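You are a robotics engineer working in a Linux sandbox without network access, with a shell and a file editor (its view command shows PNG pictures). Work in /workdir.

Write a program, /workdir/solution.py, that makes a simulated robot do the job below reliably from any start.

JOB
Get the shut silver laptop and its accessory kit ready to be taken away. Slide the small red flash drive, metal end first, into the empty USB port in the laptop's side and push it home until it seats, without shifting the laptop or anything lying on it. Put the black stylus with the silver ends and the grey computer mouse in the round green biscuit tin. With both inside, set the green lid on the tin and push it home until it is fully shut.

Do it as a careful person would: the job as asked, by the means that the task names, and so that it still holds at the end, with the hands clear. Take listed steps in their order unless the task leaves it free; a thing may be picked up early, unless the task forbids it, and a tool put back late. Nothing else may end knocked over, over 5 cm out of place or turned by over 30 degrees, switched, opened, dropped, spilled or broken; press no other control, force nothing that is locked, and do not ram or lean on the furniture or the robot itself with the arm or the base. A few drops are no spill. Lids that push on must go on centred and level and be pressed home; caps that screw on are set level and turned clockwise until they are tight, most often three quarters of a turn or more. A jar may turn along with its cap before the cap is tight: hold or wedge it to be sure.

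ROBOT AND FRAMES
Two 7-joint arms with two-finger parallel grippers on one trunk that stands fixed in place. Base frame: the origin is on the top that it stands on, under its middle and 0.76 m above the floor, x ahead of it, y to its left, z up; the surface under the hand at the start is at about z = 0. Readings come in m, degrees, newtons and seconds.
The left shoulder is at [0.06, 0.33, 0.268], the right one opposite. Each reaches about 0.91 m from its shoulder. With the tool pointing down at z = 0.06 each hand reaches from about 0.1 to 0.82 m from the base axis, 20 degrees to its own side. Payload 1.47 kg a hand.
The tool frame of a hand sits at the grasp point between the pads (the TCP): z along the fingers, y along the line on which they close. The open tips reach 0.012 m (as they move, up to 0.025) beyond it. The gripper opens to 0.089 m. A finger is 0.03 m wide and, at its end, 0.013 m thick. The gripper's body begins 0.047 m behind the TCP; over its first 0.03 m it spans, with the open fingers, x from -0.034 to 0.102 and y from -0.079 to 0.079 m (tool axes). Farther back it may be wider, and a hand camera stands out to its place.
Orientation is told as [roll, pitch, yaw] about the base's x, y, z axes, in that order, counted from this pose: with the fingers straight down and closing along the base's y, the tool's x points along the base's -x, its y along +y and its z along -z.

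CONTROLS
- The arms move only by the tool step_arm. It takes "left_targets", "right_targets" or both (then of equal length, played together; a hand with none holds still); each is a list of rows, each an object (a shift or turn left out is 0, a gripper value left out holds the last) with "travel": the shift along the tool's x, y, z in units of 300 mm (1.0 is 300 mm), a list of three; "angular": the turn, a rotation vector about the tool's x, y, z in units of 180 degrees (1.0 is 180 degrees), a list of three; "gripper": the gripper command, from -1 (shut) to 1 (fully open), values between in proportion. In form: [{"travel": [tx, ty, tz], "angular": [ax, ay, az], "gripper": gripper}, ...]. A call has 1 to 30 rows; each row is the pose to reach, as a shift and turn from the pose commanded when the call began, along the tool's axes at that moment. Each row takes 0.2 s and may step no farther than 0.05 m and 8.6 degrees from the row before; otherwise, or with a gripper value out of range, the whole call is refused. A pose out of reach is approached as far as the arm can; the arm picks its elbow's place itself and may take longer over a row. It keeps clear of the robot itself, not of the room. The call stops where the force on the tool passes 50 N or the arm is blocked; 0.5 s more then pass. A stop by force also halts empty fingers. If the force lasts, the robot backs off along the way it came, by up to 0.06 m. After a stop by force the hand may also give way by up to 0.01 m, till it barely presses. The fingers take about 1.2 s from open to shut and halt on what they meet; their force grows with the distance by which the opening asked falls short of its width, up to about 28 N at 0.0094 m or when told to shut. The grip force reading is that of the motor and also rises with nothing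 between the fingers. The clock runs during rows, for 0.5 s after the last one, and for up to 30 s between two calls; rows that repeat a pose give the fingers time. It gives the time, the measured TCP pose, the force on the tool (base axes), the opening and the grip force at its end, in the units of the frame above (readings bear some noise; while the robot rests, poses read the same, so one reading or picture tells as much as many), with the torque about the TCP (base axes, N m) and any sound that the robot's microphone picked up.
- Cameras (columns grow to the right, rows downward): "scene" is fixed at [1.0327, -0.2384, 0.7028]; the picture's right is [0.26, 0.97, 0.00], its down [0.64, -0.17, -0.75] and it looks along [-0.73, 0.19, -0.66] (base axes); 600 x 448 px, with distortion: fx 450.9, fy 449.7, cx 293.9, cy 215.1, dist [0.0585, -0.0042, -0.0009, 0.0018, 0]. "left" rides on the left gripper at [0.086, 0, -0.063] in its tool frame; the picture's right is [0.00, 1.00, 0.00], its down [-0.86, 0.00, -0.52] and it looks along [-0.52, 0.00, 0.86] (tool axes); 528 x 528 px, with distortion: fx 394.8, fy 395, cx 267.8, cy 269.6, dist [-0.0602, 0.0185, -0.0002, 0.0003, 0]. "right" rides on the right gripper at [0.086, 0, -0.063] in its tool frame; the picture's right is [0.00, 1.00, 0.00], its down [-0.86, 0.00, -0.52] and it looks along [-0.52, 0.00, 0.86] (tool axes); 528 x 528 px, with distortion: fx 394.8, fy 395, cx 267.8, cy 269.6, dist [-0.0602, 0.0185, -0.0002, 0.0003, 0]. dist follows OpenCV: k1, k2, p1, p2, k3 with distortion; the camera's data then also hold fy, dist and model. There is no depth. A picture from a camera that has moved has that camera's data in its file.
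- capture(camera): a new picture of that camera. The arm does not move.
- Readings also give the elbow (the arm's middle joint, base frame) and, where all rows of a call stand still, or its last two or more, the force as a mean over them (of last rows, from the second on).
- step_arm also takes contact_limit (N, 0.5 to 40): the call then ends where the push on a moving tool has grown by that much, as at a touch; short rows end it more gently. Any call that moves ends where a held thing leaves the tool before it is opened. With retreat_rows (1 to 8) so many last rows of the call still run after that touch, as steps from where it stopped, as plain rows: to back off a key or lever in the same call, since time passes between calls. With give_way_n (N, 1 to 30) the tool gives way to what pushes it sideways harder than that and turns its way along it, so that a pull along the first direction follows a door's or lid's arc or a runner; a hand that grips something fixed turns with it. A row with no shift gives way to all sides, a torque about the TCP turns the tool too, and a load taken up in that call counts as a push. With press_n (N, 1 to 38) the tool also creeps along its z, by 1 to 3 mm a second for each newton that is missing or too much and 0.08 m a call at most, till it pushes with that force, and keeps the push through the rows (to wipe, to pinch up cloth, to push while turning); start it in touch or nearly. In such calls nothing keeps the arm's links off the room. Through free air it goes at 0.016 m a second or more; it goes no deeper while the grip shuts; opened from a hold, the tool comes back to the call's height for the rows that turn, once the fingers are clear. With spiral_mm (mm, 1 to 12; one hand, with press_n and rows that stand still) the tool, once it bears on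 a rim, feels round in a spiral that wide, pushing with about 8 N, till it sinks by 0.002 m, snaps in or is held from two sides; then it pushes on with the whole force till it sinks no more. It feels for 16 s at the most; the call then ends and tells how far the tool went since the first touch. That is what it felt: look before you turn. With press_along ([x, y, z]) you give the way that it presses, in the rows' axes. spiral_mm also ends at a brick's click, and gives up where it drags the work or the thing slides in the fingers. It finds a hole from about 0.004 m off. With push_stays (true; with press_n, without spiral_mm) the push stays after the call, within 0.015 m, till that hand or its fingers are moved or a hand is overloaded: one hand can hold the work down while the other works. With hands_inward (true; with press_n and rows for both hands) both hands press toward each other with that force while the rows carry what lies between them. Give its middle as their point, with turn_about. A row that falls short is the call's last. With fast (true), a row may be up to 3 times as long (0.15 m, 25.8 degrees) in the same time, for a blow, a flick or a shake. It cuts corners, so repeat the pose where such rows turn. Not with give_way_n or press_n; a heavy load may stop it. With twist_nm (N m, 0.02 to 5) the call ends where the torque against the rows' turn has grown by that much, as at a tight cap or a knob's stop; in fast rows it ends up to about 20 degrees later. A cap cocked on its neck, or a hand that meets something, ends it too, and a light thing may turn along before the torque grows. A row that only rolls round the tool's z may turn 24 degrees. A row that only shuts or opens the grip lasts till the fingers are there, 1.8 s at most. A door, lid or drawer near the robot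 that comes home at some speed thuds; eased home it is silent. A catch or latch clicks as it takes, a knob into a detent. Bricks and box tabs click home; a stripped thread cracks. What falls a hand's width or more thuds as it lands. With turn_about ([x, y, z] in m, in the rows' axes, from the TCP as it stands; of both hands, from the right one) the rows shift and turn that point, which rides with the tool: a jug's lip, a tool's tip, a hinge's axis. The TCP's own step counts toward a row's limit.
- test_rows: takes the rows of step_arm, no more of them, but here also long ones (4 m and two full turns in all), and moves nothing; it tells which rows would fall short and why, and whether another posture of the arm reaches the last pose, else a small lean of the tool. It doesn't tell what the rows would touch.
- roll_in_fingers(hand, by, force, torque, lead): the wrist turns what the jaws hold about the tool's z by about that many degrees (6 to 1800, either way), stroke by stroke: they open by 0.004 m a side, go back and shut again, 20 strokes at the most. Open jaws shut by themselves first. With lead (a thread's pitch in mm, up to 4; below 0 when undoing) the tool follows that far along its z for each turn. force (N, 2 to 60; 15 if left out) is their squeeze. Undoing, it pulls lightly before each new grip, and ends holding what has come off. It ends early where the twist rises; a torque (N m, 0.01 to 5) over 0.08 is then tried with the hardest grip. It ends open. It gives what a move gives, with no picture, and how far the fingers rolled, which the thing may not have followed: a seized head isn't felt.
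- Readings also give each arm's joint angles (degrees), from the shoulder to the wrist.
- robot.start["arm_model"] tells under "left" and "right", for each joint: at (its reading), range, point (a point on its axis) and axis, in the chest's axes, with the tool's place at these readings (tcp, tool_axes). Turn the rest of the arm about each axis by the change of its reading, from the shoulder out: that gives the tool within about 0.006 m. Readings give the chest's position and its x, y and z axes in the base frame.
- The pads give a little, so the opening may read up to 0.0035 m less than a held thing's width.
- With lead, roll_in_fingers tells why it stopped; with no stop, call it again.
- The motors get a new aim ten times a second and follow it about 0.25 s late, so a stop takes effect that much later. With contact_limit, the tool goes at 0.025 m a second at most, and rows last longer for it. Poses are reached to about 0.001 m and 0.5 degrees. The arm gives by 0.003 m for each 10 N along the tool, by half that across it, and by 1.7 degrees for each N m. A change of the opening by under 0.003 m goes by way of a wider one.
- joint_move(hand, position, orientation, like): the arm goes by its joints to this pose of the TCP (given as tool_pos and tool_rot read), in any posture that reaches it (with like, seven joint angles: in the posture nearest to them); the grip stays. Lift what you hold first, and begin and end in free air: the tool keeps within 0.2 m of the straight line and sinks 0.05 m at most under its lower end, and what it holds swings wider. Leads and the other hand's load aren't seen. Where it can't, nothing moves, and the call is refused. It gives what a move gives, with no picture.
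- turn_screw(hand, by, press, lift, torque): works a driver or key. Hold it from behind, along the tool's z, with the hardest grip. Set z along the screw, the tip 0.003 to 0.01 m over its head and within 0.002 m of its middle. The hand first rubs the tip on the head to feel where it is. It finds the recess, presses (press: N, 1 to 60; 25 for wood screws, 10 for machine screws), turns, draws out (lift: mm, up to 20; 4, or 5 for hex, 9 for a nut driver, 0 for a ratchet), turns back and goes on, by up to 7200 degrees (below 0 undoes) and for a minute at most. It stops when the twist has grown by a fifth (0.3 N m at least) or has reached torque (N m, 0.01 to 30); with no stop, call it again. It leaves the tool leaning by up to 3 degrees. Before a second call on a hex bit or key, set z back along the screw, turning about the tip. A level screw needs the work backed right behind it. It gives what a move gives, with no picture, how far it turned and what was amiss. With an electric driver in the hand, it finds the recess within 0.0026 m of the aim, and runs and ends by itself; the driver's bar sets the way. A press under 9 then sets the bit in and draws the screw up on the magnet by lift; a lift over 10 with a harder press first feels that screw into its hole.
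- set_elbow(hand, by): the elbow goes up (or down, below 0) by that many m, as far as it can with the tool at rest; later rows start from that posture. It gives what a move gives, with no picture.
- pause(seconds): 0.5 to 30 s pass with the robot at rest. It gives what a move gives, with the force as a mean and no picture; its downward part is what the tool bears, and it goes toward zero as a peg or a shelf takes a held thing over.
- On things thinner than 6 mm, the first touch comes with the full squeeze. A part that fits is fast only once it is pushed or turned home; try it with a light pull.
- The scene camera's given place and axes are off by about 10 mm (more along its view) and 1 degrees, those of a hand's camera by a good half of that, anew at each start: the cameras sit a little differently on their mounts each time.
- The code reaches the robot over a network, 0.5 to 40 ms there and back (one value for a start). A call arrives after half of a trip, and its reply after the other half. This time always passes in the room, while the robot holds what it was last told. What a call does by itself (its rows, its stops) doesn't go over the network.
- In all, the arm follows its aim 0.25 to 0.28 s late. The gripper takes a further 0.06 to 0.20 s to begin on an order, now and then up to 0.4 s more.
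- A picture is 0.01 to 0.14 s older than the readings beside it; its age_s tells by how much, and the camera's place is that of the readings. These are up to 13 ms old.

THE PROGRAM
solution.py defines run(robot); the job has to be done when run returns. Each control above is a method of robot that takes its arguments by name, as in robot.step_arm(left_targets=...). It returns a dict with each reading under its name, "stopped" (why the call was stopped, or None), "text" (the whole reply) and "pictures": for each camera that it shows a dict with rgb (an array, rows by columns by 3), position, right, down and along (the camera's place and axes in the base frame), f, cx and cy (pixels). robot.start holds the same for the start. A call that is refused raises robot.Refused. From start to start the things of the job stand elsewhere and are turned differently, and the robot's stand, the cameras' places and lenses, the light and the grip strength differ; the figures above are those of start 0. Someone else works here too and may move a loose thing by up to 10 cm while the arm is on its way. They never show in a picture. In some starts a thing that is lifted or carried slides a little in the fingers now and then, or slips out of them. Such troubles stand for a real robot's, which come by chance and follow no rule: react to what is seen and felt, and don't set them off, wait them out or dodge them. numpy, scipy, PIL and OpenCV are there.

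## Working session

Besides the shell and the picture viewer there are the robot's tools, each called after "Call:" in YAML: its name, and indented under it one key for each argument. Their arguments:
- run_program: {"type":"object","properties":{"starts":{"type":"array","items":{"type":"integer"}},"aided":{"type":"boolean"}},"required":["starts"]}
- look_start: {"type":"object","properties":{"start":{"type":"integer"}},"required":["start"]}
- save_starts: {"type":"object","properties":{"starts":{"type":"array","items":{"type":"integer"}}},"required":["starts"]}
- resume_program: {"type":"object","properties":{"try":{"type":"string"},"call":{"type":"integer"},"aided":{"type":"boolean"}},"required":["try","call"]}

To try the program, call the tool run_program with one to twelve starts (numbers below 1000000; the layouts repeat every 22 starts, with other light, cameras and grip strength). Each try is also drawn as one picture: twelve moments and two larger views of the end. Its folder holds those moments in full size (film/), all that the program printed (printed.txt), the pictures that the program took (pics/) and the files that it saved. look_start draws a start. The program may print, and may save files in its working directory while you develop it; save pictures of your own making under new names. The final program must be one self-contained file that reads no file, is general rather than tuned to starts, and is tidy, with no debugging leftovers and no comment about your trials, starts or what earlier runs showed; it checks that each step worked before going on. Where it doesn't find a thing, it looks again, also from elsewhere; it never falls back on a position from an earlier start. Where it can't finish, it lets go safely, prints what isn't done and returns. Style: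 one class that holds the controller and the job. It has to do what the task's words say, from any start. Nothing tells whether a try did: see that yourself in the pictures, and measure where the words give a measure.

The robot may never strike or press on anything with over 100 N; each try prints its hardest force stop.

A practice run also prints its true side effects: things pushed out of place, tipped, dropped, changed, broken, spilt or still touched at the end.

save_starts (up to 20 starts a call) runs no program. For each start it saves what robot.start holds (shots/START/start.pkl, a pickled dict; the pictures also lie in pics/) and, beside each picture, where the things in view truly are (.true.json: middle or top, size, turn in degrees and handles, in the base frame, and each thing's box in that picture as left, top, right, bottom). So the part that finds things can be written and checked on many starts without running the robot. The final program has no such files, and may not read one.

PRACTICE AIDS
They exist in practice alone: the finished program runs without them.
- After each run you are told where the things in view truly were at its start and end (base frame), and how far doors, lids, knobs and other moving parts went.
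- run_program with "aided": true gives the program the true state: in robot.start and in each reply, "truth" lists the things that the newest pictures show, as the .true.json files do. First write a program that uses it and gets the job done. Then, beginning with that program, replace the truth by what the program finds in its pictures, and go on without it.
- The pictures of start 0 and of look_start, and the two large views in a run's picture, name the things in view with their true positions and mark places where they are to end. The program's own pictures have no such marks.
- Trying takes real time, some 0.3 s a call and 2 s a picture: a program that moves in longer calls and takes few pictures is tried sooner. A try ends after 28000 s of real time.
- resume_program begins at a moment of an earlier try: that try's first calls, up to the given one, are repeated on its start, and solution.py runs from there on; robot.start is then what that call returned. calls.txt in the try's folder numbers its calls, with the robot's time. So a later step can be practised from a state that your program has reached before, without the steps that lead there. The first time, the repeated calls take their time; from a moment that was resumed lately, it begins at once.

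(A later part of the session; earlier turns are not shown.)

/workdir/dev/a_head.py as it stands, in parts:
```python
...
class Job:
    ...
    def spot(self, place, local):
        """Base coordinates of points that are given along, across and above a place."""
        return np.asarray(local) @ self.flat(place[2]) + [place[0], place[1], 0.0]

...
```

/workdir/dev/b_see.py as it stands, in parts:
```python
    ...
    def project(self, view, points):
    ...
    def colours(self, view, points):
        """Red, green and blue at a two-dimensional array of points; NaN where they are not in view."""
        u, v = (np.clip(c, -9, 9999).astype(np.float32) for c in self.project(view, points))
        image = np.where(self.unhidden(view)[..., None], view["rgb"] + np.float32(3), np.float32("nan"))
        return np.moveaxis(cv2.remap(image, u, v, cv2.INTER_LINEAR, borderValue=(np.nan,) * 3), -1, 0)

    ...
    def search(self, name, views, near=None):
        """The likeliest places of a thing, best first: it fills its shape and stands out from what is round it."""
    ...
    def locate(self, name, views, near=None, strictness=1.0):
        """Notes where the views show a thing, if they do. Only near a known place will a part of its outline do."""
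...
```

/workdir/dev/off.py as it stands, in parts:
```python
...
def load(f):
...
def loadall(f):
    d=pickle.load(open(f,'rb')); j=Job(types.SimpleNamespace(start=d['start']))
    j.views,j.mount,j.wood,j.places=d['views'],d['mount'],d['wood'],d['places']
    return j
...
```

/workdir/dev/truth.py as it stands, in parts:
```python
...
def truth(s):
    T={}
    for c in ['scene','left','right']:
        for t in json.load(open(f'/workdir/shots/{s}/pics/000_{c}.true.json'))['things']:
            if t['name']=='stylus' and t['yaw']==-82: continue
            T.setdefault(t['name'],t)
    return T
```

```bash
cd /workdir; cat dev/b_see.py; cat dev/z_dev.py; cat dev/x43.py; cat runs/065_*/res.txt | cut -c1-220 | head -90
```

```text
    # ---------------------------------------------------------------- pictures

    def camera(self, view, mount=None):
        """Place and axes of the camera that took a view, corrected for how it sits on its mount."""
        mount = self.mount[view["hand"]] if mount is None else mount
        lens = np.column_stack([view[key] for key in ("right", "down", "along")])
        return view["position"] + lens @ mount[3:], lens @ Rotation.from_rotvec(mount[:3]).as_matrix()

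    def project(self, view, points):
        origin, lens = self.camera(view)
        local = (points - origin) @ lens
        x, y = (local[..., k] / np.maximum(local[..., 2], 1e-3) for k in (0, 1))
        k1, k2, p1, p2, k3 = view["dist"]
        r = np.minimum(x * x + y * y, 1.5)
        gain = 1 + r * (k1 + r * (k2 + r * k3))
        return (view["cx"] + view["f"] * (x * gain + 2 * p1 * x * y + p2 * (r + 2 * x * x)),
                view["cy"] + view["fy"] * (y * gain + 2 * p2 * x * y + p1 * (r + 2 * y * y)))

    def unhidden(self, view):
        """Mask of the pixels that the hand's own fingers leave free."""
        if "mask" not in view:
            mask = np.ones(view["rgb"].shape[:2], np.uint8)
            for box in self.gripper(view["width"])[:4]:
                corners = view["pose"][:3] + np.array(list(product(*box))) @ self.axes(view["pose"]).T
                pixels = np.column_stack(self.project(view, corners)).astype(np.int32)
                cv2.fillConvexPoly(mask, cv2.convexHull(pixels), 0)
            view["mask"] = cv2.erode(mask, np.ones((9, 9), np.uint8)) > 0
        return view["mask"]

    def colours(self, view, points):
        """Red, green and blue at a two-dimensional array of points; NaN where they are not in view."""
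        u, v = (np.clip(c, -9, 9999).astype(np.float32) for c in self.project(view, points))
        image = np.where(self.unhidden(view)[..., None], view["rgb"] + np.float32(3), np.float32("nan"))
        return np.moveaxis(cv2.remap(image, u, v, cv2.INTER_LINEAR, borderValue=(np.nan,) * 3), -1, 0)

    def tone(self, view, points, name):
        """How well the colour at each point suits a tone, 0 to 1. Colours are judged against the desk's wood."""
        def over(value, limit, soft):
            return np.clip((value - limit) / soft + 0.5, 0, 1)

        red, green, blue = self.colours(view, points)
        wood = self.wood[view["hand"]]
        tint, cool, light = np.log(green / red * wood[0] / wood[1]), blue / green, green / wood[1]
        if name == "wood":
            return over(-tint, -0.22, 0.05) * over(-cool, -0.48, 0.05)
        if name == "green":
            return over(tint, 0.55, 0.3) * over(-cool, -0.74, 0.1)
        if name == "grey":
            return over(tint, 0.29, 0.2) * over(cool, 0.55, 0.25) * over(-tint, -0.72, 0.1) * over(light, 0.4, 0.2)
        shades = {
            "red": over(cool - tint, 0.82, 0.2) * over(-tint, -0.12, 0.1),
            "black": over(tint, 0.1, 0.1) * over(cool, 0.5, 0.1) * over(-cool, -1.05, 0.1) * over(-light, -0.75, 0.2),
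        }
        shades["neutral"] = np.maximum(shades["black"], over(tint, 0.27, 0.12))
        shades["any"] = np.maximum(shades["neutral"], shades["red"])
        return shades[name]

    def calibrate(self):
        """Learns the wood's colour and the cameras' mounts from the grain that several views share."""
        sift = cv2.SIFT_create(1500, contrastThreshold=0.008, edgeThreshold=15)
        marks, samples = [], {hand: [] for hand in HANDS}
        for number, view in enumerate(self.views):
            hue, saturation, value = cv2.split(cv2.cvtColor(view["rgb"], cv2.COLOR_RGB2HSV))
            wood = cv2.medianBlur(((hue < 25) & (saturation > 130) & (value > 40)).astype(np.uint8), 5)
            wood = cv2.erode(wood, np.ones((9, 9), np.uint8))
            samples[view["hand"]].append(view["rgb"][wood > 0][::16])
            keys, codes = sift.detectAndCompute(cv2.cvtColor(view["rgb"], cv2.COLOR_RGB2GRAY), wood)
            if keys:
                matrix = np.array([[view["f"], 0, view["cx"]], [0, view["fy"], view["cy"]], [0, 0, 1]])
                pixels = np.array([[key.pt] for key in keys]) - 0.25
                rays = np.insert(cv2.undistortPoints(pixels, matrix, np.array(view["dist"]))[:, 0], 2, 1, axis=1)
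                origin, lens = self.camera(view)
                ways = rays @ lens.T
                marks.append((number, rays, codes / 512, origin - ways * origin[2] / ways[:, 2:]))
        self.wood = {hand: np.median(np.concatenate(samples[hand]), axis=0) + 3 for hand in HANDS}
        pairs = []
        for (i, rays_i, codes_i, desk_i), (j, rays_j, codes_j, desk_j) in combinations(marks, 2):
            likeness = codes_i @ codes_j.T
            best = likeness.argmax(axis=1)
            good = (likeness.max(axis=1) > 0.9) & (np.linalg.norm(desk_i - desk_j[best], axis=1) < 0.035)
            pairs.append((np.full(good.sum(), i), np.full(good.sum(), j), rays_i[good], rays_j[best[good]]))
        i, j, rays_i, rays_j = (np.concatenate(part) for part in zip(*pairs))

        def misfit(mounts):
            cameras = [self.camera(view, mounts.reshape(2, 6)[HANDS.index(view["hand"])]) for view in self.views]
            origins, lenses = (np.array(part) for part in zip(*cameras))
            ways = np.einsum("nij,nj->ni", lenses[i], rays_i)
            seen = np.einsum("nji,nj->ni", lenses[j], origins[i] - ways * origins[i, 2:] / ways[:, 2:] - origins[j])
            return np.r_[400 * (seen[:, :2] / seen[:, 2:] - rays_j[:, :2]).ravel(), 30 * mounts]

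        mounts = np.zeros(12)
        for scale in (5.0, 2.0, 0.8):
            mounts = least_squares(misfit, mounts, loss="cauchy", f_scale=scale, x_scale=0.01).x
        self.mount = dict(zip(HANDS, mounts.reshape(2, 6)))

    # ---------------------------------------------------------------- finding things

    def chart(self, views, points, tone):
        """A tone at the points, averaged over views with the steepest and nearest counting most."""
        total = weight = 1e-12
        for view in views:
            value = self.tone(view, points, tone)
            ray = points - self.camera(view)[0]
            share = np.isfinite(value) * ray[..., 2] ** 4 / np.einsum("...i,...i", ray, ray) ** 3
            total, weight = total + share * np.nan_to_num(value), weight + share
        return np.where(weight > 1e-9, total / weight, np.nan)

    @staticmethod
    def cover(chart, stencil):
        """The mean of a chart under a stencil that is laid on each cell; what is off the chart counts as nothing."""
        return cv2.filter2D(chart, -1, stencil / stencil.sum(), borderType=cv2.BORDER_CONSTANT)

    def search(self, name, views, near=None):
        """The likeliest places of a thing, best first: it fills its shape and stands out from what is round it."""
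        shape = SHAPES[name]
        cell, border = shape.cell, 0.012
        if near is None:
            xs, ys = np.arange(-0.1, 0.85, cell), np.arange(-0.8, 0.8, cell)
        else:
            xs, ys = (np.arange(c - 0.14 - shape.length, c + 0.14 + shape.length, cell) for c in near[:2])
        grid = np.stack(np.meshgrid(xs, ys, [shape.high], indexing="ij"), axis=-1)[:, :, 0]
        fill, surround = (np.nan_to_num(self.chart(views, grid, tone), nan=0.3).astype(np.float32)
                          for tone in (shape.fill, shape.surround))
        reach = int((np.hypot(shape.length, shape.width) + border) / cell) + 2
        offsets = np.moveaxis(np.mgrid[-reach:reach + 1, -reach:reach + 1], 0, -1) * cell
        yaws = [0.0] if shape.length == shape.width else np.arange(0.0, 180.0, 5.0)
        best, best_yaw = np.full(fill.shape, -1.0), np.zeros(fill.shape)
        for yaw in yaws:
            along, across = np.moveaxis(offsets @ self.flat(yaw)[:2, :2].T, -1, 0)
            distance = self.outside(shape, along, across)
            inner = (distance < -0.0015) & (np.abs(along) < (0.036 if name == "stylus" else 1))
            outer = (distance > 0.003) & (distance < border)
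            score = self.cover(fill, inner) * self.cover(1 - surround, outer) ** 2
            best, best_yaw = np.maximum(best, score), np.where(score > best, yaw, best_yaw)
        peaks = np.argwhere((best == ndimage.maximum_filter(best, int(0.08 / cell))) & (best > 0.2))
        found = [(best[a, b], np.array([xs[a], ys[b], best_yaw[a, b]])) for a, b in peaks]
        return sorted(found, key=lambda item: -item[0])[:5]

    def edges(self, view, points, normals, span, tone):
        """Where a tone ends along each normal (NaN if it does not), and which of the points are in view."""
        steps = np.linspace(-span, span, 41)
        profile = self.tone(view, points[:, None] + normals[:, None] * steps[:, None], tone)
        seen = np.isfinite(profile).all(axis=1)
        fall = np.nan_to_num(-np.diff(profile, axis=1))
        strength = ndimage.convolve1d(fall, np.ones(19), axis=1, mode="constant")
        window = np.abs(np.arange(40) - strength.argmax(axis=1)[:, None]) <= 9
        drop = np.maximum(fall, 0) * window + 1e-9
        shift = drop @ (steps[1:] + steps[:-1]) / 2 / drop.sum(axis=1)
        return np.where(strength.max(axis=1) > 0.5, shift, np.nan), seen

    def trace(self, shape, view, place):
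        """Fits a shape's outline to the edges in a view: its place, how much of what shows agrees, and which points."""
        points, normals = self.outline(shape)
        place = np.array(place, float)
        for span in shape.cell * np.array([4.0, 2.0, 1.0]):
            facing = normals @ self.flat(place[2])
            rim = self.spot(place, points)
            rim[:, 2] = np.where(np.einsum("ni,ni->n", facing, self.camera(view)[0] - rim) > 0, shape.low, shape.high)
            shift, seen = self.edges(view, rim, facing, span, shape.edge)
            found = seen & np.isfinite(shift)
            if found.mean() < 0.15:
                return place, 0.0, found
            design = np.column_stack([facing[:, :2], np.cross(points, normals)[:, 2], np.ones(len(points))])[found]
            fit = least_squares(lambda x: np.r_[design @ x - shift[found], x * [0.1, 0.1, 0.003, 2]], np.zeros(4),
                                loss="cauchy", f_scale=span / 5, x_scale=[1e-3, 1e-3, 1e-2, 1e-3]).x
            place += [fit[0], fit[1], np.degrees(fit[2])]
        agree = found.copy()
        agree[found] = np.abs(design @ fit - shift[found]) < 0.6 * span
        return place, agree.sum() / max(seen.sum(), 0.55 * len(points)), agree

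    def locate(self, name, views, near=None, strictness=1.0):
        """Notes where the views show a thing, if they do. Only near a known place will a part of its outline do."""
        shape = SHAPES[name]
        guesses = self.search(name, views, near)
        if near is not None:
            scores = [score for score, at in guesses if np.linalg.norm(at[:2] - near[:2]) < 0.02]
            guesses.append((max([0.62] + scores), near))
        best = needed = strictness * shape.sure
        self.notes, self.cands = [], []  # DEV
        for score, guess in guesses:
            traces = [self.trace(shape, view, guess) for view in views]
            traces = sorted((t for t in traces if t[1] > 0.45), key=lambda t: -t[1])[:3]
            if not traces:
                continue
            place = np.median([t[0] for t in traces], axis=0)
            if name == "drive":
                ends = self.spot(place, list(product((0.026, -0.026), (-0.003, 0, 0.003), [0.005]))).reshape(2, 3, 3)
                metal = np.nan_to_num(self.chart(views, ends, "grey")).mean(axis=1)
                place[2] += 180.0 * metal.argmax()
                score *= metal.max() > 0.3
            support = np.any([t[2] for t in traces], axis=0).mean() if near is None else traces[0][1]
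            if score * support > best:
                best, self.places[name] = score * support, place
            self.notes.append(f'{score:.2f}/{support:.2f}')  # DEV
            self.cands.append((score * support, score, support, place))  # DEV
        self.log('  locate', name, best > needed, self.places.get(name), *self.notes)
        return best > needed

    def fallen_lid(self, views):
        """Fits the lid to the green in the views however it lies, notes its place and gives its height and axes."""
        shape = SHAPES["lid"]
        rings = np.concatenate([self.outline(shape, 24)[0] * scale for scale in (0.5, 0.9, 0.98, 1.03, 1.08, 1.2)])
        rings[:, 2] = (shape.low + shape.high) / 2

        def tilted(trials):
            return Rotation.from_rotvec(np.insert(trials[3:], 2, 0, axis=0).T).as_matrix()

        def misfit(trials):
            points = trials[:3].T[:, None] + np.einsum("sij,nj->sni", tilted(trials), rings)
            inner, outer = np.split(np.nan_to_num(self.chart(views, points, "green"), nan=0.3), 2, axis=1)
            return inner.mean(axis=1) * (outer.mean(axis=1) - 1)

        bounds = [(c - 0.25, c + 0.25) for c in self.places["lid"][:2]] + [(-0.01, 0.13), (-0.9, 0.9), (-0.9, 0.9)]
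        fit = differential_evolution(misfit, bounds, popsize=20, maxiter=120, tol=1e-3, seed=0, polish=False,
                                     updating="deferred", vectorized=True)
        self.log('  fallen lid', fit.fun, fit.x, fit.nit)
        if fit.fun > -0.6:
            return None, None
        self.places["lid"] = np.r_[fit.x[:2], 0.0]
        return fit.x[2], tilted(fit.x)

    def port_in(self, view, side, reach):
        """The middle of a port's dark mouth within reach of a place on the laptop's side, or None."""
        cell = 0.0002
        along, up = np.arange(-reach - 0.008, reach + 0.008, cell), np.arange(-0.003, 0.021, cell)
        grid = self.spot(side, np.stack(np.meshgrid([0.0], along, up, indexing="ij"), axis=-1)[0])
        shade = np.log(self.colours(view, grid).sum(axis=0))

        def patch(wide, high, sideways, upward):
            size = (round(wide / cell), round(high / cell))
            mean = ndimage.uniform_filter(np.nan_to_num(shade), size) / np.maximum(
                ndimage.uniform_filter(np.isfinite(shade) * 1.0, size), 1e-6)
            return ndimage.shift(mean, (-sideways / cell, -upward / cell), order=1)

        mouth = np.maximum.reduce([patch(0.004, 0.003, k, 0) for k in (-0.0036, 0, 0.0036)])
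        frame = np.minimum.reduce([patch(0.001, 0.003, k, 0) for k in (-0.007, 0.007)]
                                  + [patch(0.010, 0.001, 0, k) for k in (-0.0034, 0.0034)])
        score = np.where(np.isfinite(shade) & (np.abs(up - PORT_HEIGHT) < 0.004), frame - mouth, 0)
        a, b = np.unravel_index(score.argmax(), score.shape)
        self.log('  port score', score[a, b], along[a], up[b])
        if score[a, b] < 0.5:
            return None
        labels = ndimage.label(score > 0.7 * score[a, b])[0]
        origin = self.camera(view)[0]
        ray = grid[labels == labels[a, b]].mean(axis=0) - origin
        return np.r_[(origin + ray * (PORT_HEIGHT - origin[2]) / ray[2])[:2], side[2]]

    def drive_in_hand(self, view, front):
        """How far ahead and aside of a point in the tool frame the held drive's red body ends; NaN if not seen."""
        axes, half = self.axes(view["pose"]), SHAPES["drive"].width
        unmasked = dict(view, mask=np.True_)

        def edge(offset, normal, span):
            line = front + offset + np.linspace(-0.003, 0.003, 9)[:, None] * np.cross(normal, UP)
            shifts = self.edges(unmasked, view["pose"][:3] + line @ axes.T, np.tile(axes @ normal, (9, 1)), span, "red")
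            return np.nanmedian(shifts[0]) if np.isfinite(shifts[0]).any() else np.nan

        sides = [edge([0.005, sign * half, 0], [0, sign, 0], 0.0025) for sign in (1, -1)]
        return edge([0, 0, 0], [-1, 0, 0], 0.007), (sides[0] - sides[1]) / 2

    def in_tin(self, name, view):
        """Whether a thing's outline shows on the smooth floor of the tin; if so, the room it takes is noted."""
        shape, cell = SHAPES[name], 0.001
        offsets = np.moveaxis(np.mgrid[-100:101, -100:101], 0, -1) * cell
        floor = np.insert(offsets + self.places["tin"][:2], 2, TIN_FLOOR + shape.low, axis=2)
        slope = ndimage.gaussian_gradient_magnitude(np.log(self.colours(view, floor).sum(axis=0)), 1.0)
        marks = (slope > (0.07 if name == "stylus" else 0.045)) & (np.linalg.norm(offsets, axis=2) < 0.088)
        marks = ndimage.binary_dilation(marks, iterations=2) * 1.0
        found = []
        for yaw in np.arange(0.0, 180.0, 4.0):
            ring = np.abs(self.outside(shape, *np.moveaxis(offsets @ self.flat(yaw)[:2, :2].T, -1, 0))) < cell
            share = self.cover(marks, ring)
            found.append((share.max(), [*offsets.reshape(-1, 2)[share.argmax()], yaw]))
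        share, place = max(found)
        self.log('in tin', name, round(share, 2), np.array(place))
        if share > 0.8:
            self.packed = self.spot(place, self.outline(shape, 24)[0])
        return share > 0.8

    def log(self, *a):
        np.set_printoptions(precision=4, suppress=True, linewidth=200)
        print(f"[{self.state['time']:.0f}]", *a, file=self.logfile, flush=True)


def run(robot):
    import pickle, traceback
    job = Job(robot)
    job.logfile = open('log.txt', 'w')
    try:
        job.run()
    except Exception:
        traceback.print_exc(file=job.logfile)
        print(traceback.format_exc()[-600:])
    job.logfile.close()
    pickle.dump(dict(views=[{k: v for k, v in w.items() if k != 'mask'} for w in job.kept], mount=job.mount, wood=job.wood, places=job.places,
                     start={k: v for k, v in robot.start.items() if k != 'pictures'}), open('all.pkl', 'wb'))

def truth(robot, cams):
    for cam in cams:
        for t in robot.capture(camera=cam)['truth']:
            if t['name'] == 'computer mouse':
                return t


def run(robot):
    j = Job(robot)
    j.logfile = open('log.txt', 'w')
    res = open('res.txt', 'w')
    h = 'right'
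    t = next(t for t in robot.start['truth'] if t['name'] == 'computer mouse')
    configs = [(-0.012, 12, 0), (0.0, 35, 0), (0.018, 12, 0), (0.018, 12, 1), (0.016, 35, 1), (-0.012, 12, 1)]
    rng = np.random.default_rng(int(abs(robot.start['right_tool_pos'][0]) * 1e4))
    home = np.array([0.36, -0.19])
    j.park('left')
    for cycle in range(42):
        shift, pitch, light = configs[(cycle + 0) % 6] if cycle else configs[rng.integers(6)]
        if cycle % 6 == 5: configs = [configs[i] for i in rng.permutation(6)]
        if t is None or t['centre'][2] < 0.015 or t['centre'][2] > 0.022 or t['tilt'] > 20 or np.linalg.norm(t['centre'][:2] - home) > 0.25:
            print('end', cycle, t, file=res, flush=True)
            break
        j.places['mouse'] = np.r_[t['centre'][:2], t['yaw'] - 90]
        turn = 0 if abs(j.twist(h, np.r_[t['centre'][:2], 0, t['yaw'] - 90])) < 90 else 180
        pose = j.grasp('mouse', (shift, turn, pitch, 0))
        j.grip(h, 0.084)
        if cycle == 0 or j.pose(h)[2] > 0.2:
            j.poise(h, pose, 0.084)
        j.move(h, j.raised(pose, 0.08))
        if j.lower(h, pose) > 0.005:
            j.rise(h); t = truth(robot, ('right', 'scene')); continue
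        if light:
            j.step(h, [{"gripper": 2 * 0.054 / OPEN - 1}] * 3)
            j.step(h, [{"gripper": 2 * (j.width(h) - 0.004) / OPEN - 1}] * 3)
        else:
            j.grip(h, 0.0)
        w0, f0, taken = j.width(h), j.state[h + '_grip_force'], j.pose(h)
        top = j.raised(taken, CARRY)
        goal = np.r_[home, CARRY, taken[3] + np.clip(j.wrap(180 - taken[3], 180), -30, 30), taken[4:]]
        ok = j.follow(h, [top, top + [0.06, -0.03, 0, 25, 0, 0], goal])
        w1, p = j.width(h), j.pose(h)
        out = not ok or w1 < 0.05 or j.state[h + '_grip_force'] < 2
        if not out:
            left = j.lower(h, j.raised(goal, taken[2] - 0.001), 2.0)
            j.grip(h, 0.084)
            j.move(h, j.raised(j.pose(h), 0.12))
            t = truth(robot, ('right', 'scene'))
            print(cycle, shift, pitch, light, 'held', f'{w0*1000:.1f} {f0:.0f} {w1*1000:.1f} left {left*1000:.1f}', file=res, flush=True)
        else:
            why = str(j.state['stopped'])[:70]
            j.grip(h, 0.084); j.rise(h)
            t = truth(robot, ('right', 'scene'))
            if t is None:
                j.park(h); t = truth(robot, ('scene',))
            d = np.linalg.norm(t['centre'][:2] - p[:2]) if t else -1
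            print(cycle, shift, pitch, light, 'OUT', f'{w0*1000:.1f} {f0:.0f} {w1*1000:.1f} z {p[2]:.3f} flew {d:.3f}', t and t['tilt'], why, file=res, flush=True)
0 -0.012 12 1 OUT 60.7 9 56.3 z 0.164 flew 0.005 0 stopped in row 8 (right hand): the held thing left the tool; the comma
2 0.018 12 0 held 63.3 27 63.3 left 1.3
3 0.018 12 1 held 62.8 12 62.4 left 9.2
4 0.016 35 1 held 62.7 14 62.7 left 0.8
5 -0.012 12 1 OUT 59.6 11 58.8 z 0.166 flew 0.050 0 stopped in row 13 (right hand): the held thing left the tool; the comm
6 -0.012 12 1 held 59.7 12 59.7 left 1.3
7 -0.012 12 0 OUT 60.4 27 55.4 z 0.164 flew 0.043 83 None
end 8 {'name': 'computer mouse', 'centre': [0.35, -0.234, 0.03], 'size': [0.063, 0.112, 0.038], 'yaw': 142.0, 'tilt': 83, 'foot_top_z': [-0.008, 0.068]}
0 0.018 12 0 held 63.2 28 63.2 left 1.1
1 0.0 35 0 held 62.4 28 62.4 left 1.1
2 0.018 12 0 held 62.9 28 62.9 left 1.1
3 0.018 12 1 held 62.7 12 62.7 left 1.1
4 0.016 35 1 held 63.1 12 63.1 left 1.2
5 -0.012 12 1 held 59.5 11 59.5 left 0.9
6 -0.012 12 0 held 59.9 27 59.9 left 1.0
7 0.016 35 1 held 63.2 12 63.2 left 0.9
8 0.0 35 0 held 62.5 27 62.5 left 1.0
9 0.018 12 1 held 62.8 12 62.8 left 1.5
10 -0.012 12 1 held 59.4 12 59.4 left 1.2
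11 0.018 12 0 held 62.8 27 62.8 left 1.0
12 -0.012 12 0 held 59.2 28 59.2 left 0.9
13 0.0 35 0 held 62.7 26 62.7 left 1.5
14 -0.012 12 1 held 60.3 12 60.3 left 1.0
15 0.016 35 1 held 63.2 12 63.2 left 1.2
16 0.018 12 0 held 62.8 27 62.8 left 1.1
17 0.018 12 1 held 62.8 12 62.8 left 1.1
18 -0.012 12 0 held 59.5 27 59.5 left 1.2
19 0.016 35 1 held 63.2 10 63.2 left 0.9
20 0.0 35 0 held 62.7 27 62.7 left 1.1
21 0.018 12 0 held 62.6 27 62.6 left 0.7
22 0.018 12 1 held 62.9 12 62.9 left 1.1
23 -0.012 12 1 held 60.5 9 60.5 left 1.1
24 -0.012 12 0 held 59.9 27 59.9 left 1.4
25 0.018 12 1 held 62.8 12 62.8 left 0.8
26 0.018 12 0 held 63.4 27 63.4 left 1.1
27 0.016 35 1 held 63.2 10 63.2 left 0.8
28 -0.012 12 1 held 61.0 9 61.0 left 0.9
29 0.0 35 0 held 62.6 27 62.6 left 1.3
30 -0.012 12 1 held 60.2 12 60.2 left 0.8
31 -0.012 12 0 held 59.5 27 59.5 left 1.0
32 0.016 35 1 held 63.2 12 63.2 left 1.2
33 0.0 35 0 held 62.3 28 62.3 left 1.1
34 0.018 12 0 held 62.7 28 62.7 left 1.1
35 0.018 12 1 held 62.8 12 62.8 left 1.5
36 0.0 35 0 held 62.5 27 62.5 left 0.7
37 -0.012 12 1 held 58.9 12 58.9 left 1.1
38 0.018 12 1 held 62.8 12 62.8 left 1.0
39 0.018 12 0 held 62.6 27 62.6 left 1.2
40 0.016 35 1 held 63.2 12 63.2 left 1.1
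41 -0.012 12 0 held 60.0 28 59.9 left 1.4
0 0.016 35 1 OUT 63.4 9 59.5 z 0.165 flew 0.028 14 stopped in row 8 (right hand): the held thing left the tool; the comma
1 0.0 35 0 held 62.4 27 62.4 left 0.8
2 0.018 12 0 held 63.1 28 63.1 left 1.2
3 0.018 12 1 held 62.5 12 62.5 left 2.3
4 0.016 35 1 OUT 63.1 12 58.5 z 0.166 flew 0.002 14 stopped in row 8 (right hand): the held thing left the tool; the comma
5 -0.012 12 1 OUT 59.9 9 56.2 z 0.165 flew 0.104 164 stopped in row 8 (right hand): the held thing left the tool; the comma
end 6 {'name': 'computer mouse', 'centre': [0.365, -0.101, 0.018], 'size': [0.063, 0.112, 0.038], 'yaw': -82.0, 'tilt': 164, 'foot_top_z': [-0.013, 0.049]}
0 -0.012 12 1 held 59.7 14 59.7 left 1.0
1 0.0 35 0 held 62.3 27 62.3 left 1.0
2 0.018 12 0 OUT 62.5 27 0.3 z 0.164 flew 0.052 0 stopped in row 13 (right hand): the held thing left the tool; the comm
3 0.018 12 1 held 62.8 15 62.8 left 1.0
4 0.016 35 1 held 63.6 12 62.4 left 2.9
5 -0.012 12 1 held 60.2 11 60.2 left 0.8
6 0.018 12 0 held 62.7 26 62.7 left 1.1
7 0.016 35 1 held 63.2 15 63.2 left 1.0
8 0.018 12 1 OUT 62.9 14 59.2 z 0.165 flew 0.010 0 stopped in row 9 (right hand): the held thing left the tool; the comma
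9 0.0 35 0 OUT 62.1 28 0.1 z 0.165 flew 0.036 14 stopped in row 10 (right hand): the held thing left the tool; the comm
10 -0.012 12 1 held 59.7 14 59.2 left 1.2
11 -0.012 12 0 held 60.0 28 60.0 left 1.3
12 0.018 12 0 held 62.9 27 62.9 left 1.0
13 0.018 12 1 held 62.6 17 62.6 left 1.0
14 -0.012 12 1 held 59.4 14 59.4 left 1.0
15 0.016 35 1 held 62.5 17 62.1 left 2.2
16 0.0 35 0 held 62.3 27 62.3 left 1.2
17 -0.012 12 0 OUT 59.8 27 0.0 z 0.164 flew 0.163 175 stopped in row 12 (right hand): the held thing left the tool; the comm
end 18 {'name': 'computer mouse', 'centre': [0.234, -0.21, 0.018], 'size': [0.063, 0.112, 0.038], 'yaw': 99.0, 'tilt': 175, 'foot_top_z': [-0.006, 0.042]}
1 0.0 35 0 held 62.8 27 61.9 left 2.5
2 0.018 12 0 held 62.7 27 62.7 left 1.1
3 0.018 12 1 held 62.7 12 62.7 left 1.1
4 0.016 35 1 held 63.2 12 63.2 left 2.2
5 -0.012 12 1 held 59.0 12 59.0 left 1.1
6 0.018 12 0 held 62.9 27 62.2 left 1.4
7 -0.012 12 0 held 60.7 28 60.4 left 1.0
8 0.016 35 1 OUT 63.1 12 59.4 z 0.160 flew 0.012 14 stopped in row 7 (right hand): the held thing left the tool; the comma
9 -0.012 12 1 held 60.0 12 59.6 left 0.8
10 0.018 12 1 held 62.6 15 62.6 left 1.2
11 0.0 35 0 held 62.2 27 62.2 left 0.9
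12 0.018 12 1 held 63.0 12 63.0 left 1.1
13 0.018 12 0 OUT 62.8 27 0.0 z 0.163 flew 0.025 0 stopped in row 9 (right hand): the held thing left the tool; the comma
14 0.016 35 1 held 62.7 14 62.7 left 2.0
```

```bash
cd /workdir; cat runs/065_*/res.txt | grep OUT | cut -c1-75 | sort -k2,4; ls runs | tail -30 | tr '\n' ' '; ls runs/059_* | head -20; cat dev/e28.py | head -50; cat dev/base.py | head -40
```

```text
17 -0.012 12 0 OUT 59.8 27 0.0 z 0.164 flew 0.163 175 stopped in row 12 (ri
7 -0.012 12 0 OUT 60.4 27 55.4 z 0.164 flew 0.043 83 None
0 -0.012 12 1 OUT 60.7 9 56.3 z 0.164 flew 0.005 0 stopped in row 8 (right 
5 -0.012 12 1 OUT 59.6 11 58.8 z 0.166 flew 0.050 0 stopped in row 13 (righ
5 -0.012 12 1 OUT 59.9 9 56.2 z 0.165 flew 0.104 164 stopped in row 8 (righ
20 0.0 35 0 OUT 62.6 27 0.1 z 0.166 flew 0.016 0 stopped in row 8 (right ha
9 0.0 35 0 OUT 62.1 28 0.1 z 0.165 flew 0.036 14 stopped in row 10 (right h
0 0.016 35 1 OUT 63.2 13 60.2 z 0.164 flew 0.072 175 stopped in row 9 (righ
0 0.016 35 1 OUT 63.4 9 59.5 z 0.165 flew 0.028 14 stopped in row 8 (right 
4 0.016 35 1 OUT 63.1 12 58.5 z 0.166 flew 0.002 14 stopped in row 8 (right
8 0.016 35 1 OUT 63.1 12 59.4 z 0.160 flew 0.012 14 stopped in row 7 (right
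13 0.018 12 0 OUT 62.8 27 0.0 z 0.163 flew 0.025 0 stopped in row 9 (right 
18 0.018 12 0 OUT 63.3 28 0.1 z 0.163 flew 0.097 0 stopped in row 13 (right
2 0.018 12 0 OUT 62.5 27 0.3 z 0.164 flew 0.052 0 stopped in row 13 (right 
28 0.018 12 1 OUT 62.8 14 58.6 z 0.166 flew 0.127 164 stopped in row 11 (ri
8 0.018 12 1 OUT 62.9 14 59.2 z 0.165 flew 0.010 0 stopped in row 9 (right 
057_start1155 058_start1155 059_start1156 059_start1157 059_start1158 059_start1159 059_start1160 059_start1161 060_start1162 060_start1163 060_start1164 060_start1165 060_start1166 060_start1167 060_start1168 060_start1169 060_start1170 060_start1171 060_start1172 060_start1173 061_start1167 062_start1173 063_start1173 064_start1171 065_start1138 065_start1160 065_start1182 065_start1204 065_start1226 065_start1248 runs/059_start1156:
all.pkl
calls.txt
film
film.png
log.txt
pics
printed.txt
solution.py

runs/059_start1157:
all.pkl
calls.txt
film
film.png
log.txt
pics
printed.txt
solution.py

from off import *
np.set_printoptions(precision=4)
rng=np.random.default_rng(int(sys.argv[1]))
for f in sys.argv[2:]:
    j=loadall(f+'/all.pkl'); V=j.views[:14]
    assert j.locate('lid',V); p=j.places['lid'].copy()
    j.places['lid']=p+np.r_[rng.uniform(-0.1,0.1,2),0]
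    t=time.time()
    try:
        foot,T=j.fallen_lid(V); print(f[-13:], np.round((foot-[*p[:2],0])*1000,1), round(np.degrees(np.arccos(T[2,2])),1), round(time.time()-t),flush=True)
    except RuntimeError as e: print(f[-13:], e)
import numpy as np, pickle, os, time
from scipy.spatial.transform import Rotation as Rot
R0=np.diag([-1.,1.,-1.])
def rot(r,p,y): return Rot.from_euler('xyz',[r,p,y],degrees=True).as_matrix()@R0
class B:
    def __init__(s,robot):
        s.r=robot; s.last=robot.start; s.n=0; s.truth={}
        s.note(robot.start)
    def note(s,rep):
        for t in rep.get('truth',[]) or []:
            s.truth.setdefault(t['name'],t)
    def pose(s,h):
        return np.array(s.last[h+'_tool_pos']),rot(*s.last[h+'_tool_rot'])
    def rows(s,h,p,R,g=None,step=0.04,ang=7.5):
        p0,R0_=s.pose(h)
        d=R0_.T@(np.array(p)-p0); w=Rot.from_matrix(R0_.T@R).as_rotvec(degrees=True)
        n=max(1,int(np.ceil(max(np.linalg.norm(d)/step,np.linalg.norm(w)/ang))))
        rows=[dict(travel=list(d*k/n/0.3),angular=list(w*k/n/180)) for k in range(1,n+1)]
        if g is not None:
            for r in rows: r['gripper']=g
        return rows
    def go(s,h,p,R,g=None,step=0.04,ang=7.5,**kw):
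        while True:
            rows=s.rows(h,p,R,g,step,ang)
            s.last=s.r.step_arm(**{h+'_targets':rows[:30]},**kw)
            if len(rows)<=30 or s.last['stopped']: break
        return s.last
    def show(s,h):
        L=s.last
        extra={k:v for k,v in L.items() if not k.startswith(('left_','right_','chest','left j','right j')) and k not in ('text','time','truth','pictures','stopped')}
        print(h[0],L['time'],L[h+'_tool_pos'],L[h+'_tool_rot'],'F',L.get(h+'_mean force',L[h+'_ft_force']),'T',L[h+'_torque'],'w',L[h+'_grip_width'],L[h+'_grip_force'],(L['stopped'] or '')[:40],extra or '')
    def grip(s,h,g,**kw):
        s.last=s.r.step_arm(**{h+'_targets':[dict(gripper=g)]},**kw); s.show(h)
    def snap(s,c,name=None):
        s.last=s.r.pause(seconds=0.6)
        rep=s.r.capture(camera=c); s.note(rep); rep['state']=s.last
        pickle.dump(rep,open(f'{name or s.n}.pkl','wb')); s.n+=1
        return rep

    def fine(s,h,p,R,n=3):
```

```bash
cd /workdir; cat dev/off.py; cat dev/e30.py; python3 dev/e30.py 'runs/*' | tail -30; ls runs/*/all.pkl | wc -l; ls shots | wc -l; cat dev/truth.py | head -30
```

```text
import pickle,glob,sys,re,time,types,numpy as np,cv2
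np.set_printoptions(precision=2,suppress=True,linewidth=190)
sys.path.insert(0,'/workdir/dev')
src=''.join(open(f).read() for f in sorted(glob.glob('/workdir/dev/[a-h]_*.py')))
exec(compile(src,'sol','exec'))
Job.log=lambda self,*a: print(*a) if getattr(self,'verbose',0) else None
def load(f):
    d=pickle.load(open(f,'rb')); x,T=pickle.load(open(f.replace('survey','cal'),'rb'))
    j=Job(types.SimpleNamespace(start=d['start'])); j.views=d['views'][2:]
    j.mount=dict(zip(HANDS,x.reshape(2,6)))
    for h in HANDS:
        allp=np.concatenate([v['rgb'][::4,::4].reshape(-1,3) for v in j.views if v['hand']==h]); hsv=cv2.cvtColor(allp[None],cv2.COLOR_RGB2HSV)[0]
        j.wood[h]=np.median(allp[(hsv[:,1]>130)&(hsv[:,0]<25)&(hsv[:,2]>40)],0)+3
    P={}
    for n,k,o in (('tin','biscuit tin',0),('lid','lid',0),('laptop','laptop',0),('mouse','computer mouse',90),('stylus','stylus',0),('drive','flash drive',90)):
        P[n]=np.r_[T[k]['centre'][:2],T[k]['yaw']+o]
    P['drive'][0]-=0.006
    return j,P
def loadall(f):
    d=pickle.load(open(f,'rb')); j=Job(types.SimpleNamespace(start=d['start']))
    j.views,j.mount,j.wood,j.places=d['views'],d['mount'],d['wood'],d['places']
    return j
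def frompics(d,count=None):
    """A job with the views of a try that kept no pickle."""
    import json
    start=pickle.load(open('/workdir/runs/039_start1085/all.pkl','rb'))['start']
    j=Job(types.SimpleNamespace(start=start))
    for f in [f for f in sorted(glob.glob(d+'/pics/*.json')) if not f.split('/')[-1].startswith('000')][:count]:
        v=json.load(open(f)); v={k:(np.array(x) if isinstance(x,list) and k!='dist' else x) for k,x in v.items()}
        v['rgb']=cv2.imread(f[:-4]+'png')[...,::-1].copy(); v['hand']=f[:-5].split('_')[-1]; v['width']=OPEN
        lens=np.column_stack([v[k] for k in ('right','down','along')])
        a=np.arcsin(0.52); tool=lens@np.array([[0,1,0],[-np.cos(a),0,-np.sin(a)],[-np.sin(a),0,np.cos(a)]])
        ang=Rotation.from_matrix(DOWN@tool).as_euler('ZYX',degrees=True)*[-1,1,1]
        v['pose']=np.r_[v['position']-tool@[0.086,0,-0.063],ang]; j.views.append(v)
    return j
import glob,re,sys,numpy as np
def arr(l): return np.array([float(x) for x in re.search(r'\[([^\[\]]*)\]',l.split(']',1)[1]).group(1).split()])
n=0;shifts={}
for f in sorted(glob.glob(sys.argv[1]+'/log.txt')):
    L=open(f).read().split('\n')
    for i,l in enumerate(L):
        if 'closed mouse' in l:
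            ap=[x for x in L[:i] if 'approach mouse' in x]
            if not ap: continue
            style=re.search(r'\(([^)]*)\)',ap[-1]).group(1)
            w=float(l.split()[3]); taken=arr(l)
            nxt=next((x for x in L[i+1:] if 'lowered' in x or 'set down' in x or 'approach' in x),'')
            key=style.split(',')[0]+'/'+style.split(',')[1].strip()
            out='set down mouse False' in nxt
            shifts.setdefault(key,[]).append((out,w,float(nxt.split()[-1]) if 'lowered' in nxt and not nxt.endswith(']') else np.nan))
            if out:
                j=L.index(nxt,i); st=[x for x in L[i:j] if 'stop' in x]
                loc=next((x for x in L[j:] if 'locate mouse True' in x),None)
                p=arr(st[-1]) if st else None
                if p is not None and loc:
                    q=arr(loc); d=q[:2]-p[:2]; c,s=np.cos(np.radians(p[3])),np.sin(np.radians(p[3]))
                    print(f[5:18],style,'w',w,'z %.3f'%p[2],'moved %.2f'%np.linalg.norm(p[:2]-taken[:2]),'landed along %.2f across %.2f'%(d@[c,s],d@[-s,c]),'from taken %.2f'%np.linalg.norm(q[:2]-taken[:2]))
                else: print(f[5:18],style,w,'no stop')
for k,v in sorted(shifts.items()):
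    v=np.array(v,float); print(k,len(v),'out',int(v[:,0].sum()),'w %.4f'%v[:,1].mean(),'narrowed>2mm',int((v[:,1]-v[:,2]>0.002).sum()))
024_start103/ 0.012, 0, 12, 0 w 0.0602 z 0.165 moved 0.02 landed along -0.04 across 0.02 from taken 0.02
024_start93/l 0, 180, 12, 0 w 0.0627 z 0.164 moved 0.01 landed along 0.01 across 0.01 from taken 0.01
024_start99/l -0.012, 0, 12, 0 w 0.0596 z 0.165 moved 0.01 landed along 0.01 across 0.00 from taken 0.01
024_start99/l 0, 0, 12, 0 w 0.0627 z 0.163 moved 0.16 landed along 0.13 across 0.01 from taken 0.07
028_start117/ 0.012, 0, 25, 0 w 0.0613 z 0.159 moved 0.01 landed along -0.01 across 0.00 from taken 0.01
028_start122/ -0.012, 180, 35, 0 w 0.06 z 0.164 moved 0.03 landed along -0.03 across -0.02 from taken 0.01
029_start1020 0, 0, 35, 0 0.0622 no stop
030_start1047 0.012, 0, 35, 0 w 0.0633 z 0.166 moved 0.05 landed along -0.03 across -0.02 from taken 0.02
039_start1085 0.012, 0, 25, 0 w 0.0598 z 0.165 moved 0.02 landed along -0.04 across 0.02 from taken 0.04
039_start1085 0.012, -15, 35, 0 w 0.0583 z 0.165 moved 0.11 landed along 0.06 across 0.03 from taken 0.06
042_start1114 -0.012, 180, 35, 0 w 0.0628 z 0.166 moved 0.03 landed along -0.02 across -0.04 from taken 0.02
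048_start1124 0, 0, 35, 0 w 0.0627 z 0.163 moved 0.01 landed along -0.01 across 0.01 from taken 0.00
049_start1127 0, 180, 12, 0 0.0628 no stop
049_start1127 -0.012, 180, 12, 0 0.0608 no stop
059_start1156 0, 0, -12, 0 w 0.0624 z 0.164 moved 0.25 landed along 0.06 across -0.02 from taken 0.29
-0.012/0 4 out 1 w 0.0617 narrowed>2mm 0
-0.012/180 13 out 3 w 0.0618 narrowed>2mm 0
0.012/-15 1 out 1 w 0.0583 narrowed>2mm 0
0.012/0 28 out 4 w 0.0615 narrowed>2mm 0
0.012/15 1 out 0 w 0.0673 narrowed>2mm 0
0.012/180 10 out 0 w 0.0612 narrowed>2mm 0
0/0 56 out 4 w 0.0628 narrowed>2mm 0
0/180 32 out 2 w 0.0628 narrowed>2mm 0
0/195 2 out 0 w 0.0621 narrowed>2mm 0
122
23
import json
def truth(s):
    T={}
    for c in ['scene','left','right']:
        for t in json.load(open(f'/workdir/shots/{s}/pics/000_{c}.true.json'))['things']:
            if t['name']=='stylus' and t['yaw']==-82: continue
            T.setdefault(t['name'],t)
    return T
```

```bash
cd /workdir/dev; cat > e31.py <<'F'
from off import *
fs=sorted(glob.glob('/workdir/runs/0[345]*/all.pkl'))
def arr(l): return np.array([float(x) for x in re.search(r'\[([^\[\]]*)\]',l.split(']',1)[1]).group(1).split()])
out=[]
for f in fs:
    L=open(f.replace('all.pkl','log.txt')).read().split('\n')
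    idx=[i for i,l in enumerate(L) if 'approach mouse' in l]
    if not idx: continue
    loc=[l for l in L[:idx[0]] if 'locate mouse True' in l]
    if not loc: continue
    p=arr(loc[-1])
    try: j=loadall(f)
    except Exception as e: continue
    if len(j.views)<20: continue
    # the view that looks most steeply at the place after the survey
    best=None
    for k,v in enumerate(j.views[14:],14):
        if abs(v['pose'][2]-0.3)>0.01: continue
        u,w=j.project(v,np.r_[p[:2],0.02]); d=np.hypot(u-268,w-290)
        if d<70 and j.locate('mouse',[v],p): best=(k,v,j.places['mouse'].copy()); break
    if best is None: continue
    out.append((f[14:-8],dict(best[1],mask=None),best[2],j.mount,j.wood,[dict(v,mask=None) for v in j.views[:14]]))
pickle.dump([o[:5] for o in out],open('/tmp/mice.pkl','wb'))
print(len(out))
F
python3 e31.py
cat > e32.py <<'F'
from off import *
j=loadall('/workdir/runs/059_start1156/all.pkl')
tiles=[]
for name,v,p,j.mount,j.wood in pickle.load(open('/tmp/mice.pkl','rb'))[:48]:
    v.pop('mask')
    g=np.stack(np.meshgrid(np.arange(-0.07,0.07,0.0007),np.arange(-0.045,0.045,0.0007),[0.025],indexing='ij'),-1)[:,:,0]
    c=np.nan_to_num(np.moveaxis(j.colours(v,j.spot(p,g)),0,-1)).clip(0,255).astype(np.uint8)
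    tiles.append(c)
while len(tiles)%12: tiles.append(tiles[0]*0)
cv2.imwrite('m.png',np.vstack([np.hstack(tiles[i:i+12]) for i in range(0,len(tiles),12)])[...,::-1])
F
python3 e32.py
```

```text
51
```

View /workdir/dev/m.png

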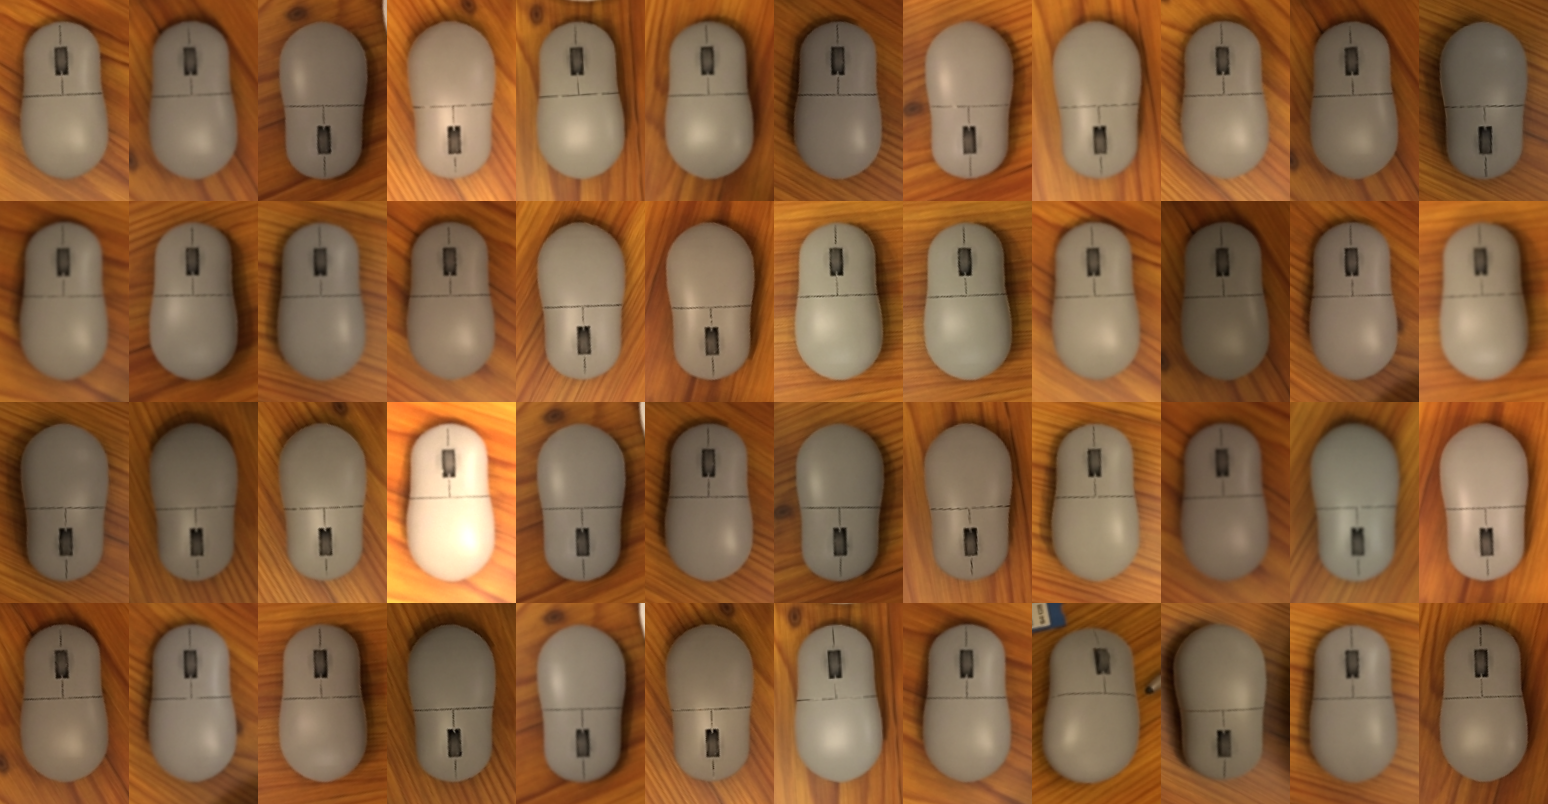

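```bash
cd /workdir/dev; python3 - <<'F'
import glob,json,numpy as np
from truth import truth
H={}
for s in sorted(int(d.split('/')[-1]) for d in glob.glob('/workdir/shots/*')):
    T=truth(s); m=T.get('computer mouse'); t=T['biscuit tin']
    print(s, s%22, m and (m['centre'][:2], m['yaw']), 'tin', t['centre'][:2])
    for k,v in T.items(): H[k]=max(H.get(k,0), v.get('foot_top_z',[0,0])[1])
print(H)
F
grep -n -i -e 'left the tool' -e stopped ../runs/060_start1167/calls.txt ../runs/060_start1173/calls.txt | cut -c1-260 | tail; sed -n 1,3p ../runs/060_start1167/calls.txt | cut -c1-300
```

```text
0 0 ([0.079, -0.16], 124.0) tin [0.293, -0.083]
1 1 ([0.165, -0.528], -109.0) tin [0.191, -0.124]
2 2 ([0.087, -0.175], 151.0) tin [0.281, 0.082]
3 3 ([0.154, -0.195], 127.0) tin [0.238, -0.015]
4 4 ([0.455, -0.281], -98.0) tin [0.208, -0.008]
5 5 ([0.373, -0.189], -67.0) tin [0.298, 0.012]
6 6 ([0.169, -0.222], -21.0) tin [0.278, 0.163]
7 7 ([0.032, -0.205], 70.0) tin [0.24, 0.078]
8 8 ([0.198, -0.255], -29.0) tin [0.212, 0.019]
9 9 ([0.073, -0.194], 179.0) tin [0.204, 0.061]
10 10 ([0.072, -0.189], 112.0) tin [0.18, -0.001]
11 11 ([0.102, -0.176], -108.0) tin [0.257, 0.177]
12 12 ([0.106, -0.518], -165.0) tin [0.209, -0.152]
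13 13 ([0.151, -0.206], 121.0) tin [0.307, 0.209]
14 14 ([0.142, -0.203], 71.0) tin [0.23, -0.03]
15 15 ([0.07, -0.166], -7.0) tin [0.194, 0.046]
16 16 ([0.299, -0.156], 105.0) tin [0.253, 0.037]
17 17 ([0.058, -0.186], -30.0) tin [0.173, 0.007]
18 18 ([0.107, -0.143], 126.0) tin [0.226, 0.079]
19 19 ([0.178, -0.172], 134.0) tin [0.226, 0.061]
20 20 ([0.459, -0.246], 27.0) tin [0.162, 0.024]
21 21 ([0.035, -0.144], 18.0) tin [0.234, 0.103]
1119 19 ([0.178, -0.172], 134.0) tin [0.226, 0.061]
{'stylus': 0.01, 'tin': 0, 'computer mouse': 0.038, 'biscuit tin': 0.085, 'kitchen scale tare button': 0, 'kitchen scale': 0.066, 'laptop lid': 0, 'notebook': 0.047, 'laptop': 0.015, 'lid': 0.034, 'flash drive': 0.007, 'memory card': 0.01, 'mug': 0.101, 'stylus stand': 0.05, 'charging plug': 0.008, 'charging cord': 0, 'power bank': 0.024, 'eraser': 0.012, 'coaster': 0.006, 'blue cap': 0.038, 'pencil': 0.175, 'card tube': 0.04, 'pen': 0.146, 'marker pen': 0.139}
1 4.0 s joint_move
2 6.2 s joint_move
3 7.2 s pause
```

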